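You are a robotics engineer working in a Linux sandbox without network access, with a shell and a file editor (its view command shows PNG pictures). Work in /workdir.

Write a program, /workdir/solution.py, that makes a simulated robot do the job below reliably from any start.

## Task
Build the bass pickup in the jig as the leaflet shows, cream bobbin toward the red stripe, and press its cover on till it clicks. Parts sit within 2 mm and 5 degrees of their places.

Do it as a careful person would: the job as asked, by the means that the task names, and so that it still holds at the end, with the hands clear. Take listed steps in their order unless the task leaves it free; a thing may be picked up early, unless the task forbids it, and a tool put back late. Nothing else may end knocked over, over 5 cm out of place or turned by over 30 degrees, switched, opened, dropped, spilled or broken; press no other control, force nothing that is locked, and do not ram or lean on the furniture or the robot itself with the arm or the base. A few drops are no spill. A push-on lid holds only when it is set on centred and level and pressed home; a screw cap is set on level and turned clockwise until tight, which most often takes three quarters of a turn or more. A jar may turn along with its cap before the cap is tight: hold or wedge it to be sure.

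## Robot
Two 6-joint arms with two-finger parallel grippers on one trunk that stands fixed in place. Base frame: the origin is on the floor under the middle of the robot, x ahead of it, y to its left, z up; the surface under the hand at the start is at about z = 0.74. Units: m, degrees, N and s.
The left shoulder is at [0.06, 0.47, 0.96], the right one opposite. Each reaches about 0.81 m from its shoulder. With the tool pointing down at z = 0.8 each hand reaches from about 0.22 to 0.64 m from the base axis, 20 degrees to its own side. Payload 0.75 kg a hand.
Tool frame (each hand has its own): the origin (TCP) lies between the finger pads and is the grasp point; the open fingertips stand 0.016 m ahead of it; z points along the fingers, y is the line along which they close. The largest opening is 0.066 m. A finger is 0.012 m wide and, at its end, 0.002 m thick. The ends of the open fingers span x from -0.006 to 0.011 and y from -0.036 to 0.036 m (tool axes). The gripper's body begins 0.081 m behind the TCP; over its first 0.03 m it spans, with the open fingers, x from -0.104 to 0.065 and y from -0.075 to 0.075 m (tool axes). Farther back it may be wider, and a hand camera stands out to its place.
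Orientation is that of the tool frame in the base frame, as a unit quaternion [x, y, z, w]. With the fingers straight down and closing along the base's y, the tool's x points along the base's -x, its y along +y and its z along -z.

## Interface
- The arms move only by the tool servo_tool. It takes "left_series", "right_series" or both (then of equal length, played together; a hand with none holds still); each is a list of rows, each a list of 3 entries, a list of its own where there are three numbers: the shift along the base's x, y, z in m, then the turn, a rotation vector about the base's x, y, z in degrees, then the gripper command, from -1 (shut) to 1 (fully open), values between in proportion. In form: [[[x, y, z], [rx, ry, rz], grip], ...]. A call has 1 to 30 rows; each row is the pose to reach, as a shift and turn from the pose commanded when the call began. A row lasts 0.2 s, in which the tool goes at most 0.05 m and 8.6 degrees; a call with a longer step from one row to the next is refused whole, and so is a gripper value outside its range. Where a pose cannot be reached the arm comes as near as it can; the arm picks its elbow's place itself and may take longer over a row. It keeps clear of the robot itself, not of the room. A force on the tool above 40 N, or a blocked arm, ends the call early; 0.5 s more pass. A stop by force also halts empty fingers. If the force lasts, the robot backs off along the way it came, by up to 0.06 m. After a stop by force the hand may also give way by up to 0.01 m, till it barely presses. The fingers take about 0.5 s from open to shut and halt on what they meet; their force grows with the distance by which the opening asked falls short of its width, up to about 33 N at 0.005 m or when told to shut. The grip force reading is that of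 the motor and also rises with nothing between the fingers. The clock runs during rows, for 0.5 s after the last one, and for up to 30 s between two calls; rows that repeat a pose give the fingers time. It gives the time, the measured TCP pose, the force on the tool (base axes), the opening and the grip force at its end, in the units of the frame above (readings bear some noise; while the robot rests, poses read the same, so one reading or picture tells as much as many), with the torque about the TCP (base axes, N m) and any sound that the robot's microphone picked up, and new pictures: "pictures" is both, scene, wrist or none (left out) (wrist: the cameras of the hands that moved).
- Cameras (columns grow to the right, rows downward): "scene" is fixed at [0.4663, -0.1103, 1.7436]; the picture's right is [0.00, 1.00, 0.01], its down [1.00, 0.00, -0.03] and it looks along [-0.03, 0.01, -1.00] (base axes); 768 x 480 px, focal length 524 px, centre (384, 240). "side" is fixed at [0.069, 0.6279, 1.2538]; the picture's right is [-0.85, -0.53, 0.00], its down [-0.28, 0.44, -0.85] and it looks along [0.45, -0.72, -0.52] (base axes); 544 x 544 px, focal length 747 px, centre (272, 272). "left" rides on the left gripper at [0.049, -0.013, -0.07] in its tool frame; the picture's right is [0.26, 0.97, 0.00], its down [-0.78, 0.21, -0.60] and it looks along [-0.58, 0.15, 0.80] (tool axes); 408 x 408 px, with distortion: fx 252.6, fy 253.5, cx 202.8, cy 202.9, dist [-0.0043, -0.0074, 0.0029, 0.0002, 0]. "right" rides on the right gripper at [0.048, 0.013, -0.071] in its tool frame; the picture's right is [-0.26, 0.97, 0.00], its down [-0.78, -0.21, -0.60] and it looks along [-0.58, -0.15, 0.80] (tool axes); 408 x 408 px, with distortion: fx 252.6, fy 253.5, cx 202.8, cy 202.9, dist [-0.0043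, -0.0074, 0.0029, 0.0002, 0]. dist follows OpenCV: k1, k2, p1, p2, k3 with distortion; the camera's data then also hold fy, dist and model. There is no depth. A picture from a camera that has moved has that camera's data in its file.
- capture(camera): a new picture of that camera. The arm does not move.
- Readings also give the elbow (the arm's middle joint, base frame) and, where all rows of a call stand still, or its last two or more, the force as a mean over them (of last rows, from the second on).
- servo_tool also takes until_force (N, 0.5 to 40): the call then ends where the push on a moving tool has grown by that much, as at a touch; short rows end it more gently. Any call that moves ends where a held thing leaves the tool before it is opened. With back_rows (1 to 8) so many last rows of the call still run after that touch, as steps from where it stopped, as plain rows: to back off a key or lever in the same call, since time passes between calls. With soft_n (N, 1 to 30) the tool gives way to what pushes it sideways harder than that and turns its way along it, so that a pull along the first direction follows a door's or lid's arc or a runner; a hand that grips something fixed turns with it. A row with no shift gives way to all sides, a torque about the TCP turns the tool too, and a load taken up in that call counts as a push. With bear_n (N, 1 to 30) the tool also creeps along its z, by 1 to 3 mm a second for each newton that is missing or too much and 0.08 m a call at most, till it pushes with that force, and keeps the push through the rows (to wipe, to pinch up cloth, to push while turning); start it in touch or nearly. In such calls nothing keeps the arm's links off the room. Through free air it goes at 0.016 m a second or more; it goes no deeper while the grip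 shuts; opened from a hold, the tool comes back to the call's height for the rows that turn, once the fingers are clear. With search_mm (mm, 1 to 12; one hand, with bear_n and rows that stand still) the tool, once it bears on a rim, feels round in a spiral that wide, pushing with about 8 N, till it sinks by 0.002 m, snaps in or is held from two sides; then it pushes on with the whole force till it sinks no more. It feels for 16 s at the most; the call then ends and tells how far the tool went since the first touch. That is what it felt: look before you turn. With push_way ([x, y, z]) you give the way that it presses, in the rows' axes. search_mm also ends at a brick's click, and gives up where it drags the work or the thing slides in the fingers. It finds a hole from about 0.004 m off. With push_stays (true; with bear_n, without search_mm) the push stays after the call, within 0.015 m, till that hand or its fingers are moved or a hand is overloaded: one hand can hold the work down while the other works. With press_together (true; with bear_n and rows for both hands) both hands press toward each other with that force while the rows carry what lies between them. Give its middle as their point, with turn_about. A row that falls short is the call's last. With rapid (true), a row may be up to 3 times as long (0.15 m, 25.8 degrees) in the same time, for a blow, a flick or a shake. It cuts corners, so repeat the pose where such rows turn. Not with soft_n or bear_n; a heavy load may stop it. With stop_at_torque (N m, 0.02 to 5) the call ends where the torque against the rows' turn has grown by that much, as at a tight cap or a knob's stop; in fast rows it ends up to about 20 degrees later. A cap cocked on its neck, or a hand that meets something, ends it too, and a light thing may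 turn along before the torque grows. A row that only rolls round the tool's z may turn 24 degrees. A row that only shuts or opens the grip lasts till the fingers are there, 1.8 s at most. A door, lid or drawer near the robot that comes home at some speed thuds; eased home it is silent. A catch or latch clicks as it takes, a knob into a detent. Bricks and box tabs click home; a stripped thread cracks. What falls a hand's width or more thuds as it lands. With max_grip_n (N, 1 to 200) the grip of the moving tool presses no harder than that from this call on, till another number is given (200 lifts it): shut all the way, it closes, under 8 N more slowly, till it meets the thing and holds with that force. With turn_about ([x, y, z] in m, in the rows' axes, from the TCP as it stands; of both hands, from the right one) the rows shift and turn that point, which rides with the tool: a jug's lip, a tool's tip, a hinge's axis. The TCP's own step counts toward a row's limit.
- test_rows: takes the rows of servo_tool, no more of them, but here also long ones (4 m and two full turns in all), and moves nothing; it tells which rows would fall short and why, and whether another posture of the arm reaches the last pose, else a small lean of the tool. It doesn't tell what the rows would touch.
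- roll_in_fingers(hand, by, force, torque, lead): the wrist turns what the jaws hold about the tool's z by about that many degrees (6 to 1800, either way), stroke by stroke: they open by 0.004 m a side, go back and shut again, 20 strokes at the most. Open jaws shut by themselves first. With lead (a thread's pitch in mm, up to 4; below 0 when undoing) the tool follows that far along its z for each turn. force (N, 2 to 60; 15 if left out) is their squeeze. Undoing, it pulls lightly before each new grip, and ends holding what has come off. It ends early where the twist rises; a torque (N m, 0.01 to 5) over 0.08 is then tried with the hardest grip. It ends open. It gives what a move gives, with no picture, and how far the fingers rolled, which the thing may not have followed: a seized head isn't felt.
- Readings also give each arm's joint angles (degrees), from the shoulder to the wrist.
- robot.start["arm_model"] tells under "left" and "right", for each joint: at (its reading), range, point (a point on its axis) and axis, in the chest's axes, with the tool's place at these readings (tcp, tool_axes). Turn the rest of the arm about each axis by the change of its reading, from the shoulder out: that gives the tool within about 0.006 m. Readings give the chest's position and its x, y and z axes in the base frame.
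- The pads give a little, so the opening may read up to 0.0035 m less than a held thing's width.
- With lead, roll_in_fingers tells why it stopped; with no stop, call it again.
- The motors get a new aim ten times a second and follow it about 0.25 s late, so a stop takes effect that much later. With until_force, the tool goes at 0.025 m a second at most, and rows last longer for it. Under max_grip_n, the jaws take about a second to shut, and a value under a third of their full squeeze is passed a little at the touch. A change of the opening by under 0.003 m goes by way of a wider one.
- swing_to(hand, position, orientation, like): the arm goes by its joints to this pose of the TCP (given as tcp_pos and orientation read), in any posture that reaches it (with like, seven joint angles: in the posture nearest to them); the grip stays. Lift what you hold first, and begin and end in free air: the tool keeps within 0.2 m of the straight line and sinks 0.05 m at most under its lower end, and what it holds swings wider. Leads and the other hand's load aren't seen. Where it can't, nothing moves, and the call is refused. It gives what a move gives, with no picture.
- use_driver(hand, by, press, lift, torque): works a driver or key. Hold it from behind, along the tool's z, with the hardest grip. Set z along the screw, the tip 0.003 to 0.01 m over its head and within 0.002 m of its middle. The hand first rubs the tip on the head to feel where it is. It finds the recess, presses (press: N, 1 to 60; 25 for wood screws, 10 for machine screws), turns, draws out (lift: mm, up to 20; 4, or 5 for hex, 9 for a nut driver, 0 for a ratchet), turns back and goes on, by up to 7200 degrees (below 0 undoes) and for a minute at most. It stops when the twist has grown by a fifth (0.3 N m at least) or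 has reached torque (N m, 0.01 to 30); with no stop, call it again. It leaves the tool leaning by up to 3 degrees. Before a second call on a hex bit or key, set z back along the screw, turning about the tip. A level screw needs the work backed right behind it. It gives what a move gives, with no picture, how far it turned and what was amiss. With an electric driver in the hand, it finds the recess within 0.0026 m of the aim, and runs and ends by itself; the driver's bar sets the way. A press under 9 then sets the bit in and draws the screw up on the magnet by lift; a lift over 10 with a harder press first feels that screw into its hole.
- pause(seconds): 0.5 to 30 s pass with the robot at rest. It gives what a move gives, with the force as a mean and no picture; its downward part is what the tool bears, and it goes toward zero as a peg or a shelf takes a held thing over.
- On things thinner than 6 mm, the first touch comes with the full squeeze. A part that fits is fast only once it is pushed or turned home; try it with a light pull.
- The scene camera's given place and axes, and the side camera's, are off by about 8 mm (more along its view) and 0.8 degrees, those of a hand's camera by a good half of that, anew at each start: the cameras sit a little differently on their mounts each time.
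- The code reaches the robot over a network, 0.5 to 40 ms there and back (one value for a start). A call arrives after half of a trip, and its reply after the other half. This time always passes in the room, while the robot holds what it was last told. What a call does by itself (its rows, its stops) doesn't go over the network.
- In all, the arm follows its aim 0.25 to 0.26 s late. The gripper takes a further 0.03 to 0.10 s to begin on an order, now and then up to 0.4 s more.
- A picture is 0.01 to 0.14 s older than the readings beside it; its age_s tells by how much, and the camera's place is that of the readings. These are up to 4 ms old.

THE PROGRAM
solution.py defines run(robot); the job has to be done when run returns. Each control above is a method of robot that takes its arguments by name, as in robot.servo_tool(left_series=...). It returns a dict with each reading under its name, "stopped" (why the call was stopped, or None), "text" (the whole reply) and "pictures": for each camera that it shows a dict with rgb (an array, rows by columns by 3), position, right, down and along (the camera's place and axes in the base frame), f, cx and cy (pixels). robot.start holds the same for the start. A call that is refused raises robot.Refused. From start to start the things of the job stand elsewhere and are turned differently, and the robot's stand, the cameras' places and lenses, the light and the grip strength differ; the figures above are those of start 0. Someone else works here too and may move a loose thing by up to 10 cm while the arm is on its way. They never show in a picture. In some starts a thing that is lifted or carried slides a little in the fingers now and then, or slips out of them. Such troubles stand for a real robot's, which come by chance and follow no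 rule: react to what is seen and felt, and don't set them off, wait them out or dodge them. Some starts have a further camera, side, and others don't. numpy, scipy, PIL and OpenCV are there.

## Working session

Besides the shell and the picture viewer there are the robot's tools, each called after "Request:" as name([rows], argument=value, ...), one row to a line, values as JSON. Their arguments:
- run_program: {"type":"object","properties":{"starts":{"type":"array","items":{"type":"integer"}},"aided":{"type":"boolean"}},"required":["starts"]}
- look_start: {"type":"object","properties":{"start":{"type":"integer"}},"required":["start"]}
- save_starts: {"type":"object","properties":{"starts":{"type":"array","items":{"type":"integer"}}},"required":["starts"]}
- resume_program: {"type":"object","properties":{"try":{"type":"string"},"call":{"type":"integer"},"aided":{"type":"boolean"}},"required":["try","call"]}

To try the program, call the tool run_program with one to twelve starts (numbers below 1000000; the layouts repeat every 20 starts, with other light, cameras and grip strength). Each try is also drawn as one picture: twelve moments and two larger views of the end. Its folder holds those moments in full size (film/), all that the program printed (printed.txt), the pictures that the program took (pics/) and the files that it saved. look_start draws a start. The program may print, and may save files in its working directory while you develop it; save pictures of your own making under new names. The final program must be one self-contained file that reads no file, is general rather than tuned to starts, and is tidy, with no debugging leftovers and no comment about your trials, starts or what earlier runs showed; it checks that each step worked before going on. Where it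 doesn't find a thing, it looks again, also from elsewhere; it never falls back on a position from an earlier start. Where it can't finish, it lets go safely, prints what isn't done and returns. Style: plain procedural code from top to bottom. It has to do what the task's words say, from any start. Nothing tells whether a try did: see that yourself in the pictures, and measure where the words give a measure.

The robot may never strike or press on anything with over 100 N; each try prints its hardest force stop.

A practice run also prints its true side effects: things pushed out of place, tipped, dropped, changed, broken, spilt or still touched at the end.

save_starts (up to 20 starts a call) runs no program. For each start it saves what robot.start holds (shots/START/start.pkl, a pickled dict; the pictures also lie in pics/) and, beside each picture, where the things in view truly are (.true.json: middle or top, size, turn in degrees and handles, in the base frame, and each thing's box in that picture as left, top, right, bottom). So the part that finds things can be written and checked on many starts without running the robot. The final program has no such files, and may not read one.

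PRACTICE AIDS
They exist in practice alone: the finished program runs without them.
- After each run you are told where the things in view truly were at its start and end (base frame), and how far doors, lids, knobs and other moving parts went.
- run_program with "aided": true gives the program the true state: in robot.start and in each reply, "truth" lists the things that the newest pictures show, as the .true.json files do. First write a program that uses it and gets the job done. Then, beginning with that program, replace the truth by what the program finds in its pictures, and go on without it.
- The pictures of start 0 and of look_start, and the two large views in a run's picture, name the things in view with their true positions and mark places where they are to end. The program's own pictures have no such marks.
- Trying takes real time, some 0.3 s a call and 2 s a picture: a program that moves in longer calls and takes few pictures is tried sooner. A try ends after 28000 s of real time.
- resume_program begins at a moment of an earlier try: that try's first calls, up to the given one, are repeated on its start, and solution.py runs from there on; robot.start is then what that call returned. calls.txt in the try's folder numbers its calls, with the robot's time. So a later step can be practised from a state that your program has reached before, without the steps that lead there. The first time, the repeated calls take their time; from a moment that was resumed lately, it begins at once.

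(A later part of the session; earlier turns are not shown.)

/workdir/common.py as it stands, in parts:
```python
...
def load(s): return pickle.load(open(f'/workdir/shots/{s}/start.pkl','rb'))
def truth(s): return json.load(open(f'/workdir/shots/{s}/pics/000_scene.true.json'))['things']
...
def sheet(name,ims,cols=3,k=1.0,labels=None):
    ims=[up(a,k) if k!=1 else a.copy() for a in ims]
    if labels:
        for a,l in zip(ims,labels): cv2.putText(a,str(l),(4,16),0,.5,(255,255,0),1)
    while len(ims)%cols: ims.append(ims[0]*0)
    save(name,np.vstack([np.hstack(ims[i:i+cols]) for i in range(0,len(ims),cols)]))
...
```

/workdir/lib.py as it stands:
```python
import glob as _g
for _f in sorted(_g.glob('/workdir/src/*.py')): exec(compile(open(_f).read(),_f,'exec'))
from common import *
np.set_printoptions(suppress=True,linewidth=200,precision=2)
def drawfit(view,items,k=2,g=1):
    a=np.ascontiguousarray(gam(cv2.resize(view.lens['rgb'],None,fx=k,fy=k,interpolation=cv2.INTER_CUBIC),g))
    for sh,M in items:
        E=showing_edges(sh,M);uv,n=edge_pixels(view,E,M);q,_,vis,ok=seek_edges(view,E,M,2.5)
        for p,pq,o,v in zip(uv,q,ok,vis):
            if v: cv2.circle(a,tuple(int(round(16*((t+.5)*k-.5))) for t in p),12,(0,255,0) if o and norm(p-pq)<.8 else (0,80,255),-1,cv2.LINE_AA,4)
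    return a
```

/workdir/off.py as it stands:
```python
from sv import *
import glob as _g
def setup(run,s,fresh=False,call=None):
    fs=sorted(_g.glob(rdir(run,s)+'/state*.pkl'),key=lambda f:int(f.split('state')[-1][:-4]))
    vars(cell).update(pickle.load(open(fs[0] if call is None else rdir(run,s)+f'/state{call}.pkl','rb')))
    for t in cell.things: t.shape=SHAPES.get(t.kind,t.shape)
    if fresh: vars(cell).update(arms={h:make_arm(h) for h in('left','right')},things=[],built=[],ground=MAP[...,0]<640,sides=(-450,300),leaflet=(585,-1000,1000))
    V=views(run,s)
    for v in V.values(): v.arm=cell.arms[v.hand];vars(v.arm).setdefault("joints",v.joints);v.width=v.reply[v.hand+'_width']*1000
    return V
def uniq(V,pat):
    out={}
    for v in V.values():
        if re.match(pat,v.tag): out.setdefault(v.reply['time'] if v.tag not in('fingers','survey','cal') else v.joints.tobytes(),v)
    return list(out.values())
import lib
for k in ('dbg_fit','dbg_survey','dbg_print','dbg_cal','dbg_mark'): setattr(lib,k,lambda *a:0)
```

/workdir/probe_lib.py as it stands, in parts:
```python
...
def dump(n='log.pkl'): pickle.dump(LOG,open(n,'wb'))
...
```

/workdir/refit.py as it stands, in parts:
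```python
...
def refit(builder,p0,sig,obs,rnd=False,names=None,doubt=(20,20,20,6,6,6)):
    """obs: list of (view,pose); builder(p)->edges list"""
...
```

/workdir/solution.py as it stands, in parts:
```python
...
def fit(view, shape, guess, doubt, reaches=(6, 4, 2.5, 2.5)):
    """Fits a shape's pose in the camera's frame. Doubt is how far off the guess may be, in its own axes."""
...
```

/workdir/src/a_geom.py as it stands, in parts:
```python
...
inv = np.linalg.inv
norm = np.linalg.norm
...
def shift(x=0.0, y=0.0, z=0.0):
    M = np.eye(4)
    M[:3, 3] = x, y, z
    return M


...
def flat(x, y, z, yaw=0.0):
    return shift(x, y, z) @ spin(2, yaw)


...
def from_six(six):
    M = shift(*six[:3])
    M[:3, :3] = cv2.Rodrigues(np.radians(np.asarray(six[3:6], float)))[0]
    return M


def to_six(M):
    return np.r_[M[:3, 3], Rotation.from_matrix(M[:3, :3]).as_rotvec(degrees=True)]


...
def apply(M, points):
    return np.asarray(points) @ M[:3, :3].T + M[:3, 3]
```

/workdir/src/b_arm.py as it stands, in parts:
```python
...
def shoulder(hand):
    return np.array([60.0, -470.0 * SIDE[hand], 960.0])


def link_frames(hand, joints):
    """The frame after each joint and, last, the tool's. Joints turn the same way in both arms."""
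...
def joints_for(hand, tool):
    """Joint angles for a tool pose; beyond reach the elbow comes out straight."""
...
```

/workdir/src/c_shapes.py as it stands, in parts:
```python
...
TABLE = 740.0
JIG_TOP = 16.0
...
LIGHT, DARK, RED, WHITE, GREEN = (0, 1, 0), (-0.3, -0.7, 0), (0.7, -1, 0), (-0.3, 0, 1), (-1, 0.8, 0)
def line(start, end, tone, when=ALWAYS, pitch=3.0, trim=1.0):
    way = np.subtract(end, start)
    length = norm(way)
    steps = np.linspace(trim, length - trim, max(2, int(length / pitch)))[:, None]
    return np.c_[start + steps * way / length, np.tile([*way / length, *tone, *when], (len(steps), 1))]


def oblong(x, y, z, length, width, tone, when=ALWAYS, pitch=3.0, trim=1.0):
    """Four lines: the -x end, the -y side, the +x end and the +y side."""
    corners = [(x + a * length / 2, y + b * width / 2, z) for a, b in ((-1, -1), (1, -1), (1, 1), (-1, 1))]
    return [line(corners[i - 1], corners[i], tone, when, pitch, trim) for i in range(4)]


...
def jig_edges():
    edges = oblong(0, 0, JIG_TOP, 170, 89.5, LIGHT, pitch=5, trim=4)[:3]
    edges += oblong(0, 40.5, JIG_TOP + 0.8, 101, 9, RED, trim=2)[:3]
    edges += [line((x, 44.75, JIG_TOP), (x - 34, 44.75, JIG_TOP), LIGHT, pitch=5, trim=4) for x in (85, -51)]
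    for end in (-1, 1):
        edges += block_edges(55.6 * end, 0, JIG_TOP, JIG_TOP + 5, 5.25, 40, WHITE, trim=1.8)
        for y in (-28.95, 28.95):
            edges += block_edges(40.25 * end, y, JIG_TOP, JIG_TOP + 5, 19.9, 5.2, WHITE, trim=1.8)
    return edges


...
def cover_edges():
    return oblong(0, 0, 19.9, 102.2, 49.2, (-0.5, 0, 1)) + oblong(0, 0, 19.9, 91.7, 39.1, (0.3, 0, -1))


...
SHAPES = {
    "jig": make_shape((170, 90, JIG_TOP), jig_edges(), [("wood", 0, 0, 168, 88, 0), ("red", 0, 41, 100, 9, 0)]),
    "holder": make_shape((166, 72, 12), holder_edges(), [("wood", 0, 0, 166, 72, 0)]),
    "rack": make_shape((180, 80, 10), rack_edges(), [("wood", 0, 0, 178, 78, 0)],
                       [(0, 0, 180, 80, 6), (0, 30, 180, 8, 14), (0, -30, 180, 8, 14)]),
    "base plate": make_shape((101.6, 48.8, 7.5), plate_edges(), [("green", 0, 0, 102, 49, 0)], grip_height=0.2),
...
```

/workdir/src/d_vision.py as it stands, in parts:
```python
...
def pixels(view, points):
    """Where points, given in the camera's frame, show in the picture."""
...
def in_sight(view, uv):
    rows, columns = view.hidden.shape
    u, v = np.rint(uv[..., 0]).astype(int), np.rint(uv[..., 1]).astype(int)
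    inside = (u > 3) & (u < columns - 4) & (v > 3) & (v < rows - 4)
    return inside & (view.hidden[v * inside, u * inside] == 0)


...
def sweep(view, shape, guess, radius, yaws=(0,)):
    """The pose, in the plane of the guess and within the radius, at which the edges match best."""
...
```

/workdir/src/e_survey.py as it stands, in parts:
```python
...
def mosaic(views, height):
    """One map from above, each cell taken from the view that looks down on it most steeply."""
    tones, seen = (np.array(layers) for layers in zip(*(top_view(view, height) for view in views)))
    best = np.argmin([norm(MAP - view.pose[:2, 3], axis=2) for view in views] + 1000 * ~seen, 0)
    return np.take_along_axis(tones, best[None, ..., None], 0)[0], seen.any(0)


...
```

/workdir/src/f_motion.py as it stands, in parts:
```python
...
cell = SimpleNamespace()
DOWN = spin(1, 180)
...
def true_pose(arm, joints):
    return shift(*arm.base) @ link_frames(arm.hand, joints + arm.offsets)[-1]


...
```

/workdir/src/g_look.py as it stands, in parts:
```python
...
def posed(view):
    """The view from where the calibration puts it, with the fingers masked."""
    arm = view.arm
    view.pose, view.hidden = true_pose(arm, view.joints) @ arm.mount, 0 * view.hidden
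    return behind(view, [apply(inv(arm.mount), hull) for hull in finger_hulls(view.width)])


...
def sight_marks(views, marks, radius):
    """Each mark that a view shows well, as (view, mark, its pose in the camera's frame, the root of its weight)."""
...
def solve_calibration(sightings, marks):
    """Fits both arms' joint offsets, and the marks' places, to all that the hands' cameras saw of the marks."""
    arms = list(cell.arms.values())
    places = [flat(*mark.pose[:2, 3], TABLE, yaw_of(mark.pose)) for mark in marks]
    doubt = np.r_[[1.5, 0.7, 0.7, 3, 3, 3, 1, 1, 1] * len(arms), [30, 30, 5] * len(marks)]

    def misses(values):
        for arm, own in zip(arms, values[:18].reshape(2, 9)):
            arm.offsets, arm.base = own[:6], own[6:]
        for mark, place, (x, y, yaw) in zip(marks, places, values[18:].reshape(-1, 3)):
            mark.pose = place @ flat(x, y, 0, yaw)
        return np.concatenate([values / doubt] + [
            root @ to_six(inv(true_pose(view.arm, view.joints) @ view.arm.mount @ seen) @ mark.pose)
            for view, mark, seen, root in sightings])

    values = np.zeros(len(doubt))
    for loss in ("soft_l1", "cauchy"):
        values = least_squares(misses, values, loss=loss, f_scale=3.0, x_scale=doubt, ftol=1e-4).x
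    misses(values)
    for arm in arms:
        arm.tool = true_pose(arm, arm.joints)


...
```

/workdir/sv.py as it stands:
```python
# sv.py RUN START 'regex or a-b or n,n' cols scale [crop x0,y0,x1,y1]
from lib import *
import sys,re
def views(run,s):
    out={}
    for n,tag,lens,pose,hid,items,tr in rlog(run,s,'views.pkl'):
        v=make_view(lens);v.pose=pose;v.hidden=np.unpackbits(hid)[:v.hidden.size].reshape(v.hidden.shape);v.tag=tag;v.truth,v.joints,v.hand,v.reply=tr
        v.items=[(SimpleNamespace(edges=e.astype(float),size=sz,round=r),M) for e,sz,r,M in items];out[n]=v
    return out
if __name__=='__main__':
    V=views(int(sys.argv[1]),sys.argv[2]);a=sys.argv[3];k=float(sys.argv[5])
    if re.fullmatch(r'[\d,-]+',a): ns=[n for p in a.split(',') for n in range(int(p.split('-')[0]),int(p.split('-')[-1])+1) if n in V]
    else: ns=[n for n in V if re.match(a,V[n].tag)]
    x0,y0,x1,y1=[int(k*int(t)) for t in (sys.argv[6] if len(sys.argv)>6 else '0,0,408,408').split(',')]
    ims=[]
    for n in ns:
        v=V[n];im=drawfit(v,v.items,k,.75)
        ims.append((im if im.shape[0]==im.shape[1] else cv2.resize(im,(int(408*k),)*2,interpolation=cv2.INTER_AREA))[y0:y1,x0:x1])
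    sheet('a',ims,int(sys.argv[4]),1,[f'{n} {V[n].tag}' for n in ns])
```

```bash
cd /workdir && cat > t26.py <<'E'
from refit import *
obs=[]
for s in (0,22,5,8,9,16,17,35):
    c,A,S=pickle.load(open(f'/tmp/cal{s}.pkl','rb'))
    obs+=[(v,inv(true_pose(v.arm,v.joints)@v.arm.mount)@m.pose) for v,m,p,r in S if m.kind=='cover']
def cov(p):
    L,W,l,w,z=p
    return oblong(0,0,20,L,W,(-0.5,0,1),pitch=3.1)+oblong(0,0,20+z,l,w,(0.3,0,-1),pitch=3.1)
refit(cov,[101.7,48.7,92,39.5,0],[1]*5,obs,names='L W l w z',doubt=(5,5,1,.5,.5,3))
E
python t26.py; cat > t27.py <<'E'
from off import *
import multiprocessing as mp
cv2.setNumThreads(1)
def one(s):
    c,A,S=pickle.load(open(f'/tmp/cal{s}.pkl','rb'));vars(cell).update(c)
    S=[x for x in S if x[1].kind!='cover'];marks=[t for t in cell.things if t.kind!='cover']
    P=[(t['name'][:-6],np.array(t['centre'])*1000) for t in truth(s) if 'pole' in t['name'] and t['centre'][2]>.75]
    O=[]
    for v in A:
        for i,(k,p) in enumerate(P):
            sh=SHAPES[k];sh=SimpleNamespace(**{**vars(sh),'edges':sh.edges[:20]})
            g=inv(v.pose)@flat(*p[:2],TABLE)
            if not in_sight(v,pixels(v,apply(g,(0,0,22)))) or norm(g[:3,3])>400 or g[2,3]<50: continue
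            m=fit(v,sh,sweep(v,sh,g,6),(3,3,.01,.01,.01,.01),(3,2,2))
            if m.found>=17: O.append((v,i,pixels(v,apply(m.pose,(0,0,22.5)))))
    out=f'{s} n{len(O)}\n'
    for name,ex in (('none',[0]*13),('base',[2,2,2]+[0]*10),('tool',[0,0,0,3,3,3]+[0]*7),('btilt',[0]*6+[.5,.5]+[0]*5),('link',[0]*8+[2,2,0,0,0]),('sag',[0]*10+[1,1,1]),('all',[2,2,2,3,3,3,.5,.5,2,2,1,1,1])):
        doubt=np.r_[([1.5,.7,.7,3,3,3]+[max(e,1e-3) for e in ex])*2,[30,30,5]*2,1,1,1]
        def res(x):
            cam={}
            for v in A:
                o=x[:19] if v.hand=='left' else x[19:38];q=v.joints+o[:6];a=np.sin(np.radians([q[1],q[1]+q[2],q[1]+q[2]+q[4]]))
                q=q+[0,o[16]*(a[0]+.6*a[1]),o[17]*a[1],0,o[18]*a[2],0];F=link_frames(v.hand,q);sh=shift(*shoulder(v.hand))
                cam[v.joints.tobytes()]=sh@from_six(np.r_[o[6:9],o[12:14],0])@inv(sh)@shift(*(F[1][:3,2]*o[14]+F[2][:3,2]*o[15]))@F[-1]@shift(*o[9:12])@v.arm.mount
            Pm={id(m):m.pose@flat(a,b,z,c) for m,(a,b,c),z in zip(marks,x[38:44].reshape(2,3),x[44:46])}
            return np.concatenate([x/doubt]+[r@to_six(inv(cam[v.joints.tobytes()]@p)@Pm[id(m)]) for v,m,p,r in S]+[(pixels(v,apply(inv(cam[v.joints.tobytes()]),[*P[i][1][:2],TABLE+23+x[46]]))-u)/.4 for v,i,u in O])
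        x0=np.zeros(47);x0[:6]=cell.arms['left'].offsets;x0[19:25]=cell.arms['right'].offsets
        r=least_squares(res,x0,x_scale=doubt,loss='soft_l1',f_scale=2,ftol=1e-4);k=np.array(ex)>0
        out+=f'  {name} {r.cost:.0f} {r.x[6:19][k].round(1)} {r.x[25:38][k].round(1)} {r.x[44:].round(1)}\n'
    return out
if __name__=='__main__':
    with mp.Pool(2) as p: print(''.join(p.map(one,(0,22,5,8,16,17))))
E
OMP_NUM_THREADS=1 python t27.py
```

```text
30 views, med 0.094 L=101.44±0.08 W=48.49±0.04 l=92.45±0.07 w=39.75±0.03 z=-0.15±0.03
0 n8
  none 283 [] [] [-1.2  0.3  0.8]
  base 62 [-11.9  -1.2  -1.3] [-2.7  1.5  0.2] [-0.4  1.1 -0.3]
  tool 200 [ 0.5 -2.7 -3.6] [-0.3  0.2  1.7] [-1.2  0.5  0.3]
  btilt 147 [1.8 2.6] [-0.3 -0.1] [-1.  -0.8 -0.2]
  link 244 [-1.5 -3.2] [ 0.7 -0.4] [-0.4  1.2  0.3]
  sag 239 [ 0.5  0.1 -0.5] [ 0.1 -0.5 -0.2] [-0.4  1.3 -0.1]
  all 30 [-8.1 -1.  -0.6 -0.1 -0.5 -0.1  0.2  0.8 -0.8 -0.4  0.1 -0.2 -0. ] [-5.4 -0.4  1.7 -0.6 -0.1  2.9 -0.2 -0.3  1.   1.6  0.1  0.1  0. ] [ 0.2  0.3 -0.8]
22 n15
  none 110 [] [] [-0.2  0.8 -0.5]
  base 72 [-2.6 -1.5  2.4] [4.5 0.4 0.3] [-0.9  1.2 -0.9]
  tool 83 [ 0.2 -0.7  0.4] [-1.4  1.5  1.6] [-0.9  0.6 -0.9]
  btilt 97 [ 0.1 -0.1] [ 0.2 -0.7] [ 0.3  0.9 -0.5]
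  link 77 [-1.4 -0.6] [0.8 2.1] [-1.2  0.2 -1.2]
  sag 78 [ 0.1 -0.1 -0.3] [-0.3 -0.3 -0.1] [-1.   1.1 -0.6]
  all 37 [-4.9 -2.2  0.1 -0.2 -0.2  0.8  0.2 -0.5 -0.  -0.5 -0.1 -0.2 -0.1] [ 2.1 -1.   0.1 -0.7  0.6  0.2  0.1 -0.5  0.8  0.7 -0.1 -0.1 -0.2] [-0.   0.7 -0.7]
5 n8
  none 79 [] [] [-1.3  0.4 -0.4]
  base 65 [-3.2 -2.3 -1.4] [ 1.1 -2.1  1.5] [-0.8  0.9 -0.1]
  tool 71 [-1.2 -0.5  1.4] [-0.6 -0.1  0.7] [-1.7  0.  -0.9]
  btilt 70 [-0.1  0.3] [-0.2 -0.2] [-0.3  0.6 -0.5]
  link 77 [-0.   0.6] [-0.5 -0.1] [-1.5  0.2 -0.6]
  sag 71 [-0.2 -0.1 -0.1] [ 0.2 -0.3  0. ] [-1.1  0.3 -0.1]
  all 31 [-1.3 -1.   0.1 -1.1 -0.4  2.3  0.2  0.6  1.  -0.5 -0.1 -0.1 -0.1] [-0.8 -3.8  2.5 -1.4 -0.1  2.6  0.2 -0.5  0.5  2.   0.2 -0.2 -0. ] [-0.2  0.5 -0.9]
8 n8
  none 237 [] [] [-0.8  0.7  2.5]
  base 52 [-9.4 -2.5  0.3] [-8.9  0.2  1. ] [-0.5  0.9 -0.6]
  tool 179 [ 0.1 -2.  -1.4] [ 1.7  1.5 -4. ] [1.1 2.8 2.6]
  btilt 193 [-0.   0.8] [-1.5  1.2] [-1.6  0.1 -0.2]
  link 217 [-0.5 -0.7] [-0.1 -2.5] [-1.3  0.6  1.4]
  sag 206 [-0.2  1.9 -0.1] [ 0.4 -0.6 -0.4] [-0.9  0.6  2. ]
  all 30 [-9.3 -2.3 -1.   0.3 -0.1  0.   0.1  0.  -0.2  0.2  0.   0.1 -0. ] [-10.4  -1.5  -0.   -0.4   0.4   1.3  -0.4  -0.1   1.9   0.7   0.1  -0.4  -0.1] [ 0.3  0.7 -0.7]
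16 n10
  none 130 [] [] [2.2 2.2 2.2]
  base 68 [-4.  -1.9 -2. ] [ 2.9  0.1 -3.3] [0.3 0.4 0.4]
  tool 80 [ 0.4 -0.4 -1.3] [0.4 0.2 1.5] [1.3 1.6 0.7]
  btilt 95 [0.3 0.5] [ 0.8 -0.5] [1.8 2.3 1.4]
  link 101 [-0.7 -0.6] [1.2 1.4] [1.9 1.4 1.9]
  sag 86 [ 0.   0.  -0.2] [-0.2 -0.6 -0.4] [1.2 1.4 0.7]
  all 33 [-3.2 -0.6 -0.4 -0.4 -0.   1.   0.1  0.4  0.1 -0.3 -0.   0.  -0.1] [ 1.3 -2.4 -0.5 -0.3  0.2  1.9  0.3 -0.   1.2  1.7  0.   0.2 -0.1] [ 0.   0.6 -0.4]
17 n15
  none 207 [] [] [-2.8 -0.7 -1.1]
  base 75 [-8.8 -2.8  0.4] [-4.9  0.8  0.8] [-0.6  0.9 -0.5]
  tool 185 [ 0.6 -0.9 -2.1] [-1.   0.4  1.4] [-1.9  0.3 -0.7]
  btilt 161 [0.8 1. ] [-0.5  0.3] [-2.  -0.1 -0.9]
  link 175 [-1.1 -2.1] [-0.1 -1.9] [-1.6  0.6 -0.1]
  sag 163 [ 0.3 -0.8 -0.6] [ 0.4  0.2 -0.1] [-1.   1.   0.2]
  all 51 [-8.  -3.3  0.1 -1.   0.4  1.1  0.3  0.2 -0.3 -0.8  0.  -0.4 -0.3] [-5.7 -0.2  1.2 -0.1 -0.   1.1 -0.1 -0.1  0.6  1.3  0.1  0.1  0.1] [-0.4  0.7 -0.7]
```

```bash
cd /workdir && cat > t27.py <<'E'
from off import *
import multiprocessing as mp
cv2.setNumThreads(1)
def one(s):
    c,A,S=pickle.load(open(f'/tmp/cal{s}.pkl','rb'));vars(cell).update(c)
    S=[x for x in S if x[1].kind!='cover'];marks=[t for t in cell.things if t.kind!='cover']
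    P=[(t['name'][:-6],np.array(t['centre'])*1000) for t in truth(s) if 'pole' in t['name'] and t['centre'][2]>.75]
    O=[]
    for v in A:
        for i,(k,p) in enumerate(P):
            sh=SHAPES[k];sh=SimpleNamespace(**{**vars(sh),'edges':sh.edges[:20]})
            g=inv(v.pose)@flat(p[0]-3.3*v.arm.offsets[4],p[1],TABLE)
            if not in_sight(v,pixels(v,apply(g,(0,0,22)))) or norm(g[:3,3])>400 or g[2,3]<50: continue
            m=fit(v,sh,sweep(v,sh,g,6),(3,3,.01,.01,.01,.01),(3,2,2))
            if m.found>=14: O.append((v,i,pixels(v,apply(m.pose,(0,0,22.5)))))
    v=A[0];out=f'{s} n{len(O)} {v.joints} {v.reply[v.hand+"_joint angles"]}\n'
    for name,j,ex in (('none',3,[0]*13),('base',.5,[15,15,15]+[0]*10),('al',.5,[0]*10+[3,3,0]),('al+b',1,[15,15,15]+[0]*7+[3,3,0]),('b+tz',1,[15,15,15,0,0,3]+[0]*7)):
        doubt=np.r_[([j,j,j,3,3,3]+[max(e,1e-3) for e in ex])*2,[30,30,5]*2,.5,.5,.5]
        def res(x):
            cam={}
            for v in A:
                o=x[:19] if v.hand=='left' else x[19:38];q=v.joints+o[:6];F=link_frames(v.hand,q);sh=shift(*shoulder(v.hand))
                d=F[-1][:3,3]-link_frames(v.hand,q+[0,0,0,o[16],o[17],0])[-1][:3,3]
                cam[v.joints.tobytes()]=shift(*d+o[6:9])@F[-1]@shift(*o[9:12])@v.arm.mount
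            Pm={id(m):m.pose@flat(a,b,z,c) for m,(a,b,c),z in zip(marks,x[38:44].reshape(2,3),x[44:46])}
            return np.concatenate([x/doubt]+[r@to_six(inv(cam[v.joints.tobytes()]@p)@Pm[id(m)]) for v,m,p,r in S]+[(pixels(v,apply(inv(cam[v.joints.tobytes()]),[*P[i][1][:2],TABLE+23+x[46]]))-u)/.4 for v,i,u in O])
        x0=np.zeros(47);x0[:6]=cell.arms['left'].offsets;x0[19:25]=cell.arms['right'].offsets
        r=least_squares(res,x0,x_scale=doubt,loss='soft_l1',f_scale=2,ftol=1e-4);k=np.r_[[1]*6,ex]>0
        out+=f'  {name} {r.cost:.0f} {r.x[:19][k].round(1)} {r.x[19:38][k].round(1)} {r.x[44:].round(1)}\n'
    return out
if __name__=='__main__':
    with mp.Pool(2) as p: print(''.join(p.map(one,(0,22,5,8,16,17))))
E
OMP_NUM_THREADS=1 python t27.py
```

```text
0 n19 [-39.96  25.36  84.87  39.6   79.94  90.03] [19.9, -28.8, 0.0, 132.0, -0.2, 76.1, 20.1]
  none 385 [-1.  -0.3  0.9  1.  -2.8 -2. ] [ 0.6  0.3  0.1 -1.6 -1.2  3.9] [-1.1  0.3 -1.4]
  base 69 [ -0.2   0.1  -0.4   1.3  -2.6  -1.8 -12.4  -1.2  -1.8] [ 0.4  0.2  0.1 -1.7 -1.2  3.8 -2.7  1.7  0.5] [-0.4  1.  -0.4]
  al 324 [-1.  -0.1  0.7  1.4 -3.2 -2.2  1.  -1.4] [ 0.6  0.2  0.1 -1.7 -1.2  4.  -0.4 -0.1] [-0.5  0.6 -0.9]
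  al+b 63 [ -0.2   0.1  -0.4   1.2  -2.5  -1.8 -12.5  -1.1  -1.8  -0.    0.2] [ 0.4  0.1  0.2 -1.7 -1.2  3.9 -2.4  1.7 -0.6 -0.3 -0.1] [-0.4  1.  -0.4]
  b+tz 64 [ -0.2   0.1  -0.4   1.3  -2.6  -1.8 -12.6  -1.3  -1.6   0.2] [ 0.5  0.3  0.2 -1.7 -1.3  3.9 -2.1  1.1  2.   0.7] [-0.3  1.  -0.4]
22 n23 [-39.97  25.26  84.46  39.77  79.68  90.07] [19.7, -28.9, 0.0, 132.0, 0.1, 76.0, 19.8]
  none 133 [-1.5  0.2  0.4  3.6 -2.   2.1] [-1.6  0.   0.1  2.6  0.9  0.4] [-0.3  0.8 -0.6]
  base 92 [-1.2  0.6  0.2  3.7 -2.   2.2 -2.9 -1.2  2.4] [-1.3 -0.2  0.6  2.6  1.   0.6  4.7  0.5  1. ] [-0.4  1.3 -0.5]
  al 133 [-1.5  0.1  0.5  3.7 -1.9  2.1  0.3 -0. ] [-1.6  0.   0.2  2.6  1.   0.5 -0.   0.2] [-0.4  0.9 -0.6]
  al+b 79 [-1.2  0.5  0.2  3.7 -2.   2.2 -2.7 -1.1  2.2  0.3 -0. ] [-1.3 -0.3  0.7  2.6  0.8  0.6  5.5  0.5  0.6 -0.1 -0.4] [-0.3  1.3 -0.6]
  b+tz 75 [-1.2  0.4  0.4  3.7 -2.2  2.1 -2.8 -1.4  3.3  1.2] [-1.3 -0.2  0.6  2.6  1.   0.6  4.5  0.6  0.5 -0.1] [-0.4  1.2 -0.5]
5 n18 [-39.92  24.82  84.76  39.5   80.1   90.27] [19.4, -28.8, 0.0, 132.1, 0.0, 75.9, 19.5]
  none 156 [-1.1  0.1  0.1  2.3 -1.   2.7] [-1.8 -0.1  0.2  4.4  0.8  1.4] [-0.9  0.8 -0.2]
  base 88 [-0.4 -0.2  0.1  2.2 -0.9  3.  -5.8 -3.4 -2. ] [-1.4  0.2 -0.   4.4  0.8  1.5  2.1 -3.4  1.2] [-0.6  1.1 -0.3]
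  al 147 [-1.1  0.   0.2  2.4 -1.   2.6  0.3 -0. ] [-1.8 -0.1  0.2  4.3  0.7  1.4 -0.3 -0.4] [-0.5  0.9 -0.2]
  al+b 73 [-0.4 -0.3  0.2  2.4 -0.9  2.9 -5.7 -3.8 -2.7  0.4  0. ] [-1.4  0.2 -0.1  4.4  0.7  1.4  2.3 -3.5  1.6  0.1 -0.4] [-0.3  0.9 -0.4]
  b+tz 83 [-0.4 -0.2  0.1  2.2 -1.   3.  -5.9 -3.3 -2.1  0.2] [-1.4  0.2 -0.   4.4  0.7  1.5  2.1 -3.8  1.9  0.5] [-0.5  1.2 -0.3]
8 n20 [-40.03  24.7   85.29  39.75  79.76  89.94] [19.6, -28.6, 0.0, 132.1, -0.2, 75.5, 19.7]
  none 433 [-1.  -0.1  0.7  1.2 -2.7 -1.8] [ 0.5  0.   0.5 -0.1 -2.4  2. ] [-0.9  0.3 -0.3]
  base 53 [-0.4  0.4 -0.3  1.4 -2.5 -1.5 -8.8 -1.1  0.2] [ -0.2   0.6  -0.4  -0.3  -2.4   1.3 -10.8   1.8   1.6] [-0.3  1.  -0.5]
  al 319 [-0.8 -0.1  0.6  1.8 -2.8 -2.   1.7 -0.6] [ 0.4  0.1  0.1 -0.5 -2.5  1.8 -1.  -1.3] [0.3 1.3 0.1]
  al+b 47 [-0.4  0.5 -0.4  1.4 -2.5 -1.4 -9.  -1.4  0.6 -0.  -0.2] [ -0.2   0.4  -0.3  -0.4  -2.4   1.3 -10.4   1.4   0.2  -0.3   0.1] [-0.5  1.2 -0.3]
  b+tz 49 [-0.4  0.4 -0.3  1.5 -2.5 -1.5 -9.  -1.1  0.6  0.4] [ -0.2   0.6  -0.4  -0.3  -2.5   1.3 -10.7   1.5   1.9   0.4] [-0.3  1.  -0.5]
16 n19 [-40.03  25.02  85.38  39.99  79.66  90.03] [19.3, -28.7, 0.0, 131.9, 0.0, 75.8, 19.3]
  none 171 [-0.8  0.1 -0.2  1.2 -0.7 -4.7] [-0.6  0.1 -0.4  1.3  1.2 -5.2] [1.1 0.9 0.6]
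  base 77 [-0.3 -0.  -0.4  1.2 -0.7 -4.6 -5.6 -2.3 -3. ] [-0.4 -0.6  0.   1.4  1.4 -5.2  3.3 -0.9 -5.2] [ 0.1  0.3 -0.3]
  al 124 [-0.8  0.2 -0.2  1.3 -0.7 -4.7  0.1 -0.1] [-0.6  0.1 -0.4  1.5  1.4 -5.2  0.6  0.6] [0.7 0.6 0.4]
  al+b 67 [-0.3  0.  -0.4  1.2 -0.7 -4.6 -5.6 -2.1 -2.5 -0.1  0. ] [-0.4 -0.5 -0.1  1.5  1.4 -5.2  2.3 -1.2 -4.6  0.3  0.3] [-0.   0.4 -0.4]
  b+tz 59 [-0.4 -0.1 -0.4  1.2 -0.7 -4.6 -5.4 -1.4 -3.   0.5] [-0.4 -0.5  0.1  1.3  1.2 -5.2  2.8 -1.4 -3.1  1.3] [ 0.1  0.4 -0.4]
17 n26 [-39.98  25.17  84.78  39.86  79.99  90.01] [19.7, -28.5, 0.0, 132.2, -0.2, 75.5, 19.9]
  none 339 [-0.9 -0.1  0.5  1.  -2.4 -2.8] [ 0.7  0.   0.6 -1.4 -1.9 -2.4] [-1.3  0.5 -1. ]
  base 107 [-0.1  0.1 -0.2  1.  -2.3 -2.4 -9.  -1.7 -0.8] [ 0.4  0.4 -0.1 -1.6 -1.8 -2.7 -5.7  1.4  0.9] [-0.2  1.1 -0.6]
  al 284 [-0.8 -0.2  0.5  1.5 -2.6 -3.1  1.3 -0.5] [ 0.7  0.1  0.4 -1.6 -2.  -2.5 -0.3 -0.6] [-0.6  0.9 -0.6]
  al+b 102 [-0.1  0.2 -0.2  1.1 -2.3 -2.4 -9.  -2.1 -0.8  0.1 -0.2] [ 0.4  0.4 -0.1 -1.6 -1.9 -2.7 -5.5  1.5  1.1  0.1 -0.1] [-0.2  1.  -0.6]
  b+tz 98 [-0.1  0.  -0.2  1.1 -2.3 -2.4 -9.3 -1.4 -0.8  0.7] [ 0.4  0.4 -0.1 -1.7 -1.9 -2.7 -5.7  1.1  1.9  0.6] [-0.2  1.1 -0.6]
```

```bash
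cd /workdir && sed -i 's/oblong(0, 0, 19.9, 102.2, 49.2, (-0.5, 0, 1)) + oblong(0, 0, 19.9, 91.7, 39.1/oblong(0, 0, 20, 101.5, 48.5, (-0.5, 0, 1)) + oblong(0, 0, 20, 92.5, 39.7/' src/c_shapes.py && cat > t28.py <<'E'
from off import *
import multiprocessing as mp
cv2.setNumThreads(1)
def one(s):
    c,A,S0=pickle.load(open(f'/tmp/cal{s}.pkl','rb'));vars(cell).update(c);marks=cell.things;S=[]
    for v,m,p,r in S0:
        f=fit(v,SHAPES[m.kind],p,(20,20,20,6,6,6),(3,2,2));S.append((v,m,f.pose,r))
    doubt=np.r_[[1,.5,.5,3,3,3,10,5,5]*2,[30,30,5]*3,2,.001,2,1,1,1]
    def res(x):
        cam={}
        for v in A:
            o=x[:9] if v.hand=='left' else x[9:18]
            cam[v.joints.tobytes()]=shift(*o[6:9])@link_frames(v.hand,v.joints+o[:6])[-1]@v.arm.mount
        Pm={id(m):(m.pose@flat(a,b,z,c),k) for m,(a,b,c),z,k in zip(marks,x[18:27].reshape(3,3),x[27:30],x[30:])}
        return np.concatenate([x/doubt]+[r@to_six(inv(cam[v.joints.tobytes()]@shift(*p[:3,3]*Pm[id(m)][1]/100)@p)@Pm[id(m)][0]) for v,m,p,r in S])
    x0=np.zeros(33);x0[:6]=cell.arms['left'].offsets;x0[9:15]=cell.arms['right'].offsets
    r=least_squares(res,x0,x_scale=doubt,loss='soft_l1',f_scale=2,ftol=1e-4);x=r.x;st=load(s);d=[]
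    for h,o in(('left',x[:9]),('right',x[9:18])):
        T=shift(*np.array(st[h+'_tcp_pos'])*1000)@DOWN;q=joints_for(h,T);d.append((link_frames(h,q+o[:6])[-1][:3,3]+o[6:]-T[:3,3]).round(1))
    return f'{s} {len(S)} {r.cost:.0f} {x[:9].round(1)} {x[9:18].round(1)} z{x[27:30].round(1)} k{x[30:]} {d[0]} {d[1]}\n'
if __name__=='__main__':
    with mp.Pool(2) as p: print(''.join(p.map(one,(0,22,5,8,9,16,17,35))))
E
OMP_NUM_THREADS=1 python t28.py
```

```text
0 19 45 [-0.6 -0.  -0.3  1.2 -2.5 -1.8 -2.1 -1.1 -3.6] [ 0.2  0.3  0.  -1.6 -1.2  3.9  2.1  0.9 -0.5] z[0.2 0.  0.2] k[-0.97 -0.14 -0.52] [ 3.9 -9.2 -1.6] [ 8.7  1.7 -2.6]
22 16 38 [-0.8  0.6  0.2  3.7 -2.   2.2 -7.8 -1.9  0.5] [-0.8  0.   0.6  2.6  1.   0.7  7.4  1.3  1.8] z[ 0.1  0.  -1. ] k[-0.76 -0.25 -0.06] [ 2.  -1.  -4.2] [ 1.8 -0.9 -1. ]
5 19 50 [-0.2 -0.2  0.1  2.3 -1.   3.  -6.3 -0.6 -2.8] [-1.2  0.3 -0.   4.4  0.8  1.5  5.9  0.2  2. ] z[-0.4  0.  -1.2] k[-0.58 -0.06 -0.03] [ 0.6  1.  -1.8] [0.1 4.6 0.4]
8 17 32 [-0.2  0.4 -0.2  1.4 -2.5 -1.6 -0.9 -1.3 -0.9] [ 0.   0.5 -0.4 -0.3 -2.4  1.3  1.   1.2 -0.3] z[ 0.2  0.  -1.2] k[-0.86 -0.1  -0.31] [ 7.2 -7.4 -2.7] [ 9.3  7.5 -1.7]
9 13 31 [ 0.1  0.1 -0.1 -0.5  1.2 -0.3  2.7 -3.4 -1.7] [ 0.4  0.1  0.2 -3.   0.5 -3.5 -2.7  3.5 -2.6] z[ 1.1  0.  -1. ] k[-1.23 -0.15 -0.61] [-1.2 -2.6 -1.6] [ 1.4 -2.5 -4.3]
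16 17 41 [-0.3  0.  -0.3  1.2 -0.7 -4.5 -4.  -1.7 -3. ] [-0.5 -0.1 -0.1  1.3  1.3 -5.2  3.7  1.4 -1.3] z[ 1.8 -0.   1.4] k[-0.83 -0.22 -0.14] [-1.2 -4.2 -1.4] [-1.1  1.7 -0.1]
17 17 37 [-0.3  0.3 -0.2  1.  -2.3 -2.4 -0.4 -2.  -0.7] [ 0.2  0.4  0.1 -1.6 -1.9 -2.7  0.5  2.   0.8] z[ 0.   0.  -1.2] k[-0.72  0.1  -0.27] [ 4.8 -9.6 -1.6] [ 8.4  3.3 -2.1]
35 10 37 [-0.6  0.3 -0.4  1.1  2.   0.2  0.6 -1.1 -2.4] [ 0.7  0.7  0.6 -2.6  1.  -5.1 -0.2  1.3  2.5] z[-0.7  0.  -3.7] k[-0.39 -0.1  -0.56] [-3.2  1.5 -1.4] [-1.3 -4.7 -6.7]
```

```bash
cd /workdir && python - <<'E'
s=open('src/c_shapes.py').read()
s=s.replace("JIG_TOP, 170, 89.5, LIGHT","JIG_TOP, 169, 89, LIGHT").replace("oblong(0, 40.5, JIG_TOP + 0.8, 101, 9,","oblong(0, 40.2, JIG_TOP + 0.8, 100.3, 9,")
s=s.replace("line((x, 44.75, JIG_TOP), (x - 34, 44.75, JIG_TOP), LIGHT, pitch=5, trim=4) for x in (85, -51)","line((x, 44.5, JIG_TOP), (x - 34, 44.5, JIG_TOP), LIGHT, pitch=5, trim=4) for x in (84.5, -50.5)")
s=s.replace("55.6 * end, 0, JIG_TOP, JIG_TOP + 5, 5.25, 40,","55.25 * end, 0, JIG_TOP, JIG_TOP + 5, 5.2, 39.7,").replace("(-28.95, 28.95)","(-28.75, 28.75)").replace("40.25 * end, y, JIG_TOP, JIG_TOP + 5, 19.9,","40 * end, y, JIG_TOP, JIG_TOP + 5, 19.8,")
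open('src/c_shapes.py','w').write(s)
s=open('src/g_look.py').read()
s=s.replace("[1.5, 0.7, 0.7, 3, 3, 3, 1, 1, 1]","[0.7, 0.4, 0.4, 3, 3, 3, 7, 4, 3]")
open('src/g_look.py','w').write(s)
E
cat > t29.py <<'E'
from off import *
import multiprocessing as mp
cv2.setNumThreads(1)
def one(s):
    c,A,S=pickle.load(open(f'/tmp/cal{s}.pkl','rb'));vars(cell).update(c);marks=cell.things
    for m in marks:m.shape=SHAPES[m.kind]
    S=sight_marks(A,marks,15);solve_calibration(S,marks);A=[posed(v) for v in A]
    pickle.dump((vars(cell),A,S),open(f'/tmp/cal{s}.pkl','wb'))
    t,seen=mosaic(A,23);b=t[...,0];gr=t[...,1];bg=t[...,2];r=b-(2*gr+bg)/3
    return (np.exp(np.dstack([r,r+gr,r+gr+bg]))*[140,100,80]*seen[...,None]).clip(0,255).astype(np.uint8)
if __name__=='__main__':
    with mp.Pool(2) as p: r=p.map(one,(0,22,5,8,9,16,17,35));sheet('a',[r[1],r[3],r[4],r[7]],2,1.35)
E
rm -f v/a.png;OMP_NUM_THREADS=1 python t29.py
```

```text
(no output)
```

View /workdir/v/a.png

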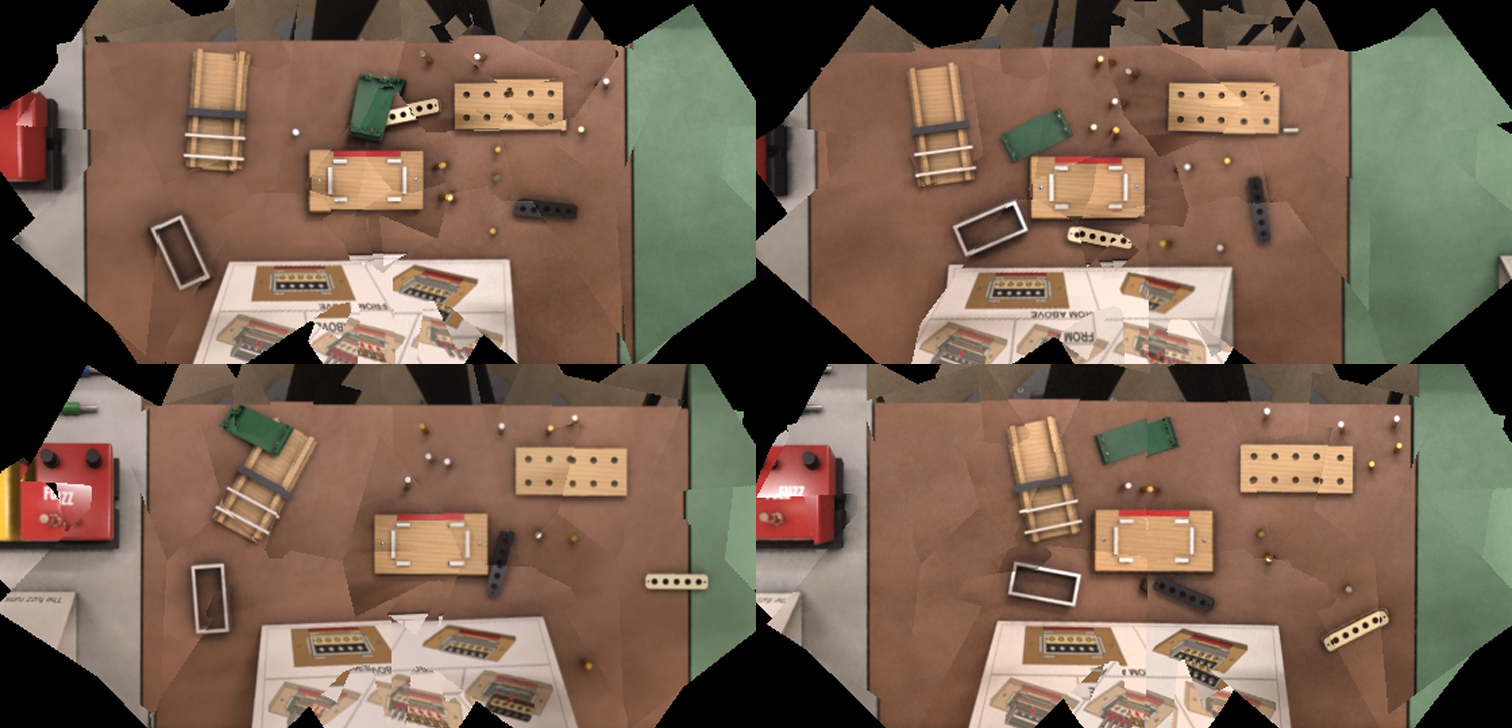

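```bash
cd /workdir && rm -f v/a.png; cat > t30.py <<'E'
from off import *
c,A,S=pickle.load(open('/tmp/cal8.pkl','rb'));ims=[]
for p in ([402,211,745],[456,56,752],[447,116,752]):
    r=[]
    for v in sorted(A,key=lambda v:norm(v.pose[:3,3]-p)):
        u=pixels(v,apply(inv(v.pose),p))
        if in_sight(v,u): r.append(cv2.getRectSubPix(v.lens['rgb'],(50,50),tuple(u)))
    ims+=(r+[r[0]*0]*7)[:7]
sheet('a',ims,7,3.5)
E
python t30.py
```

```text
(no output)
```

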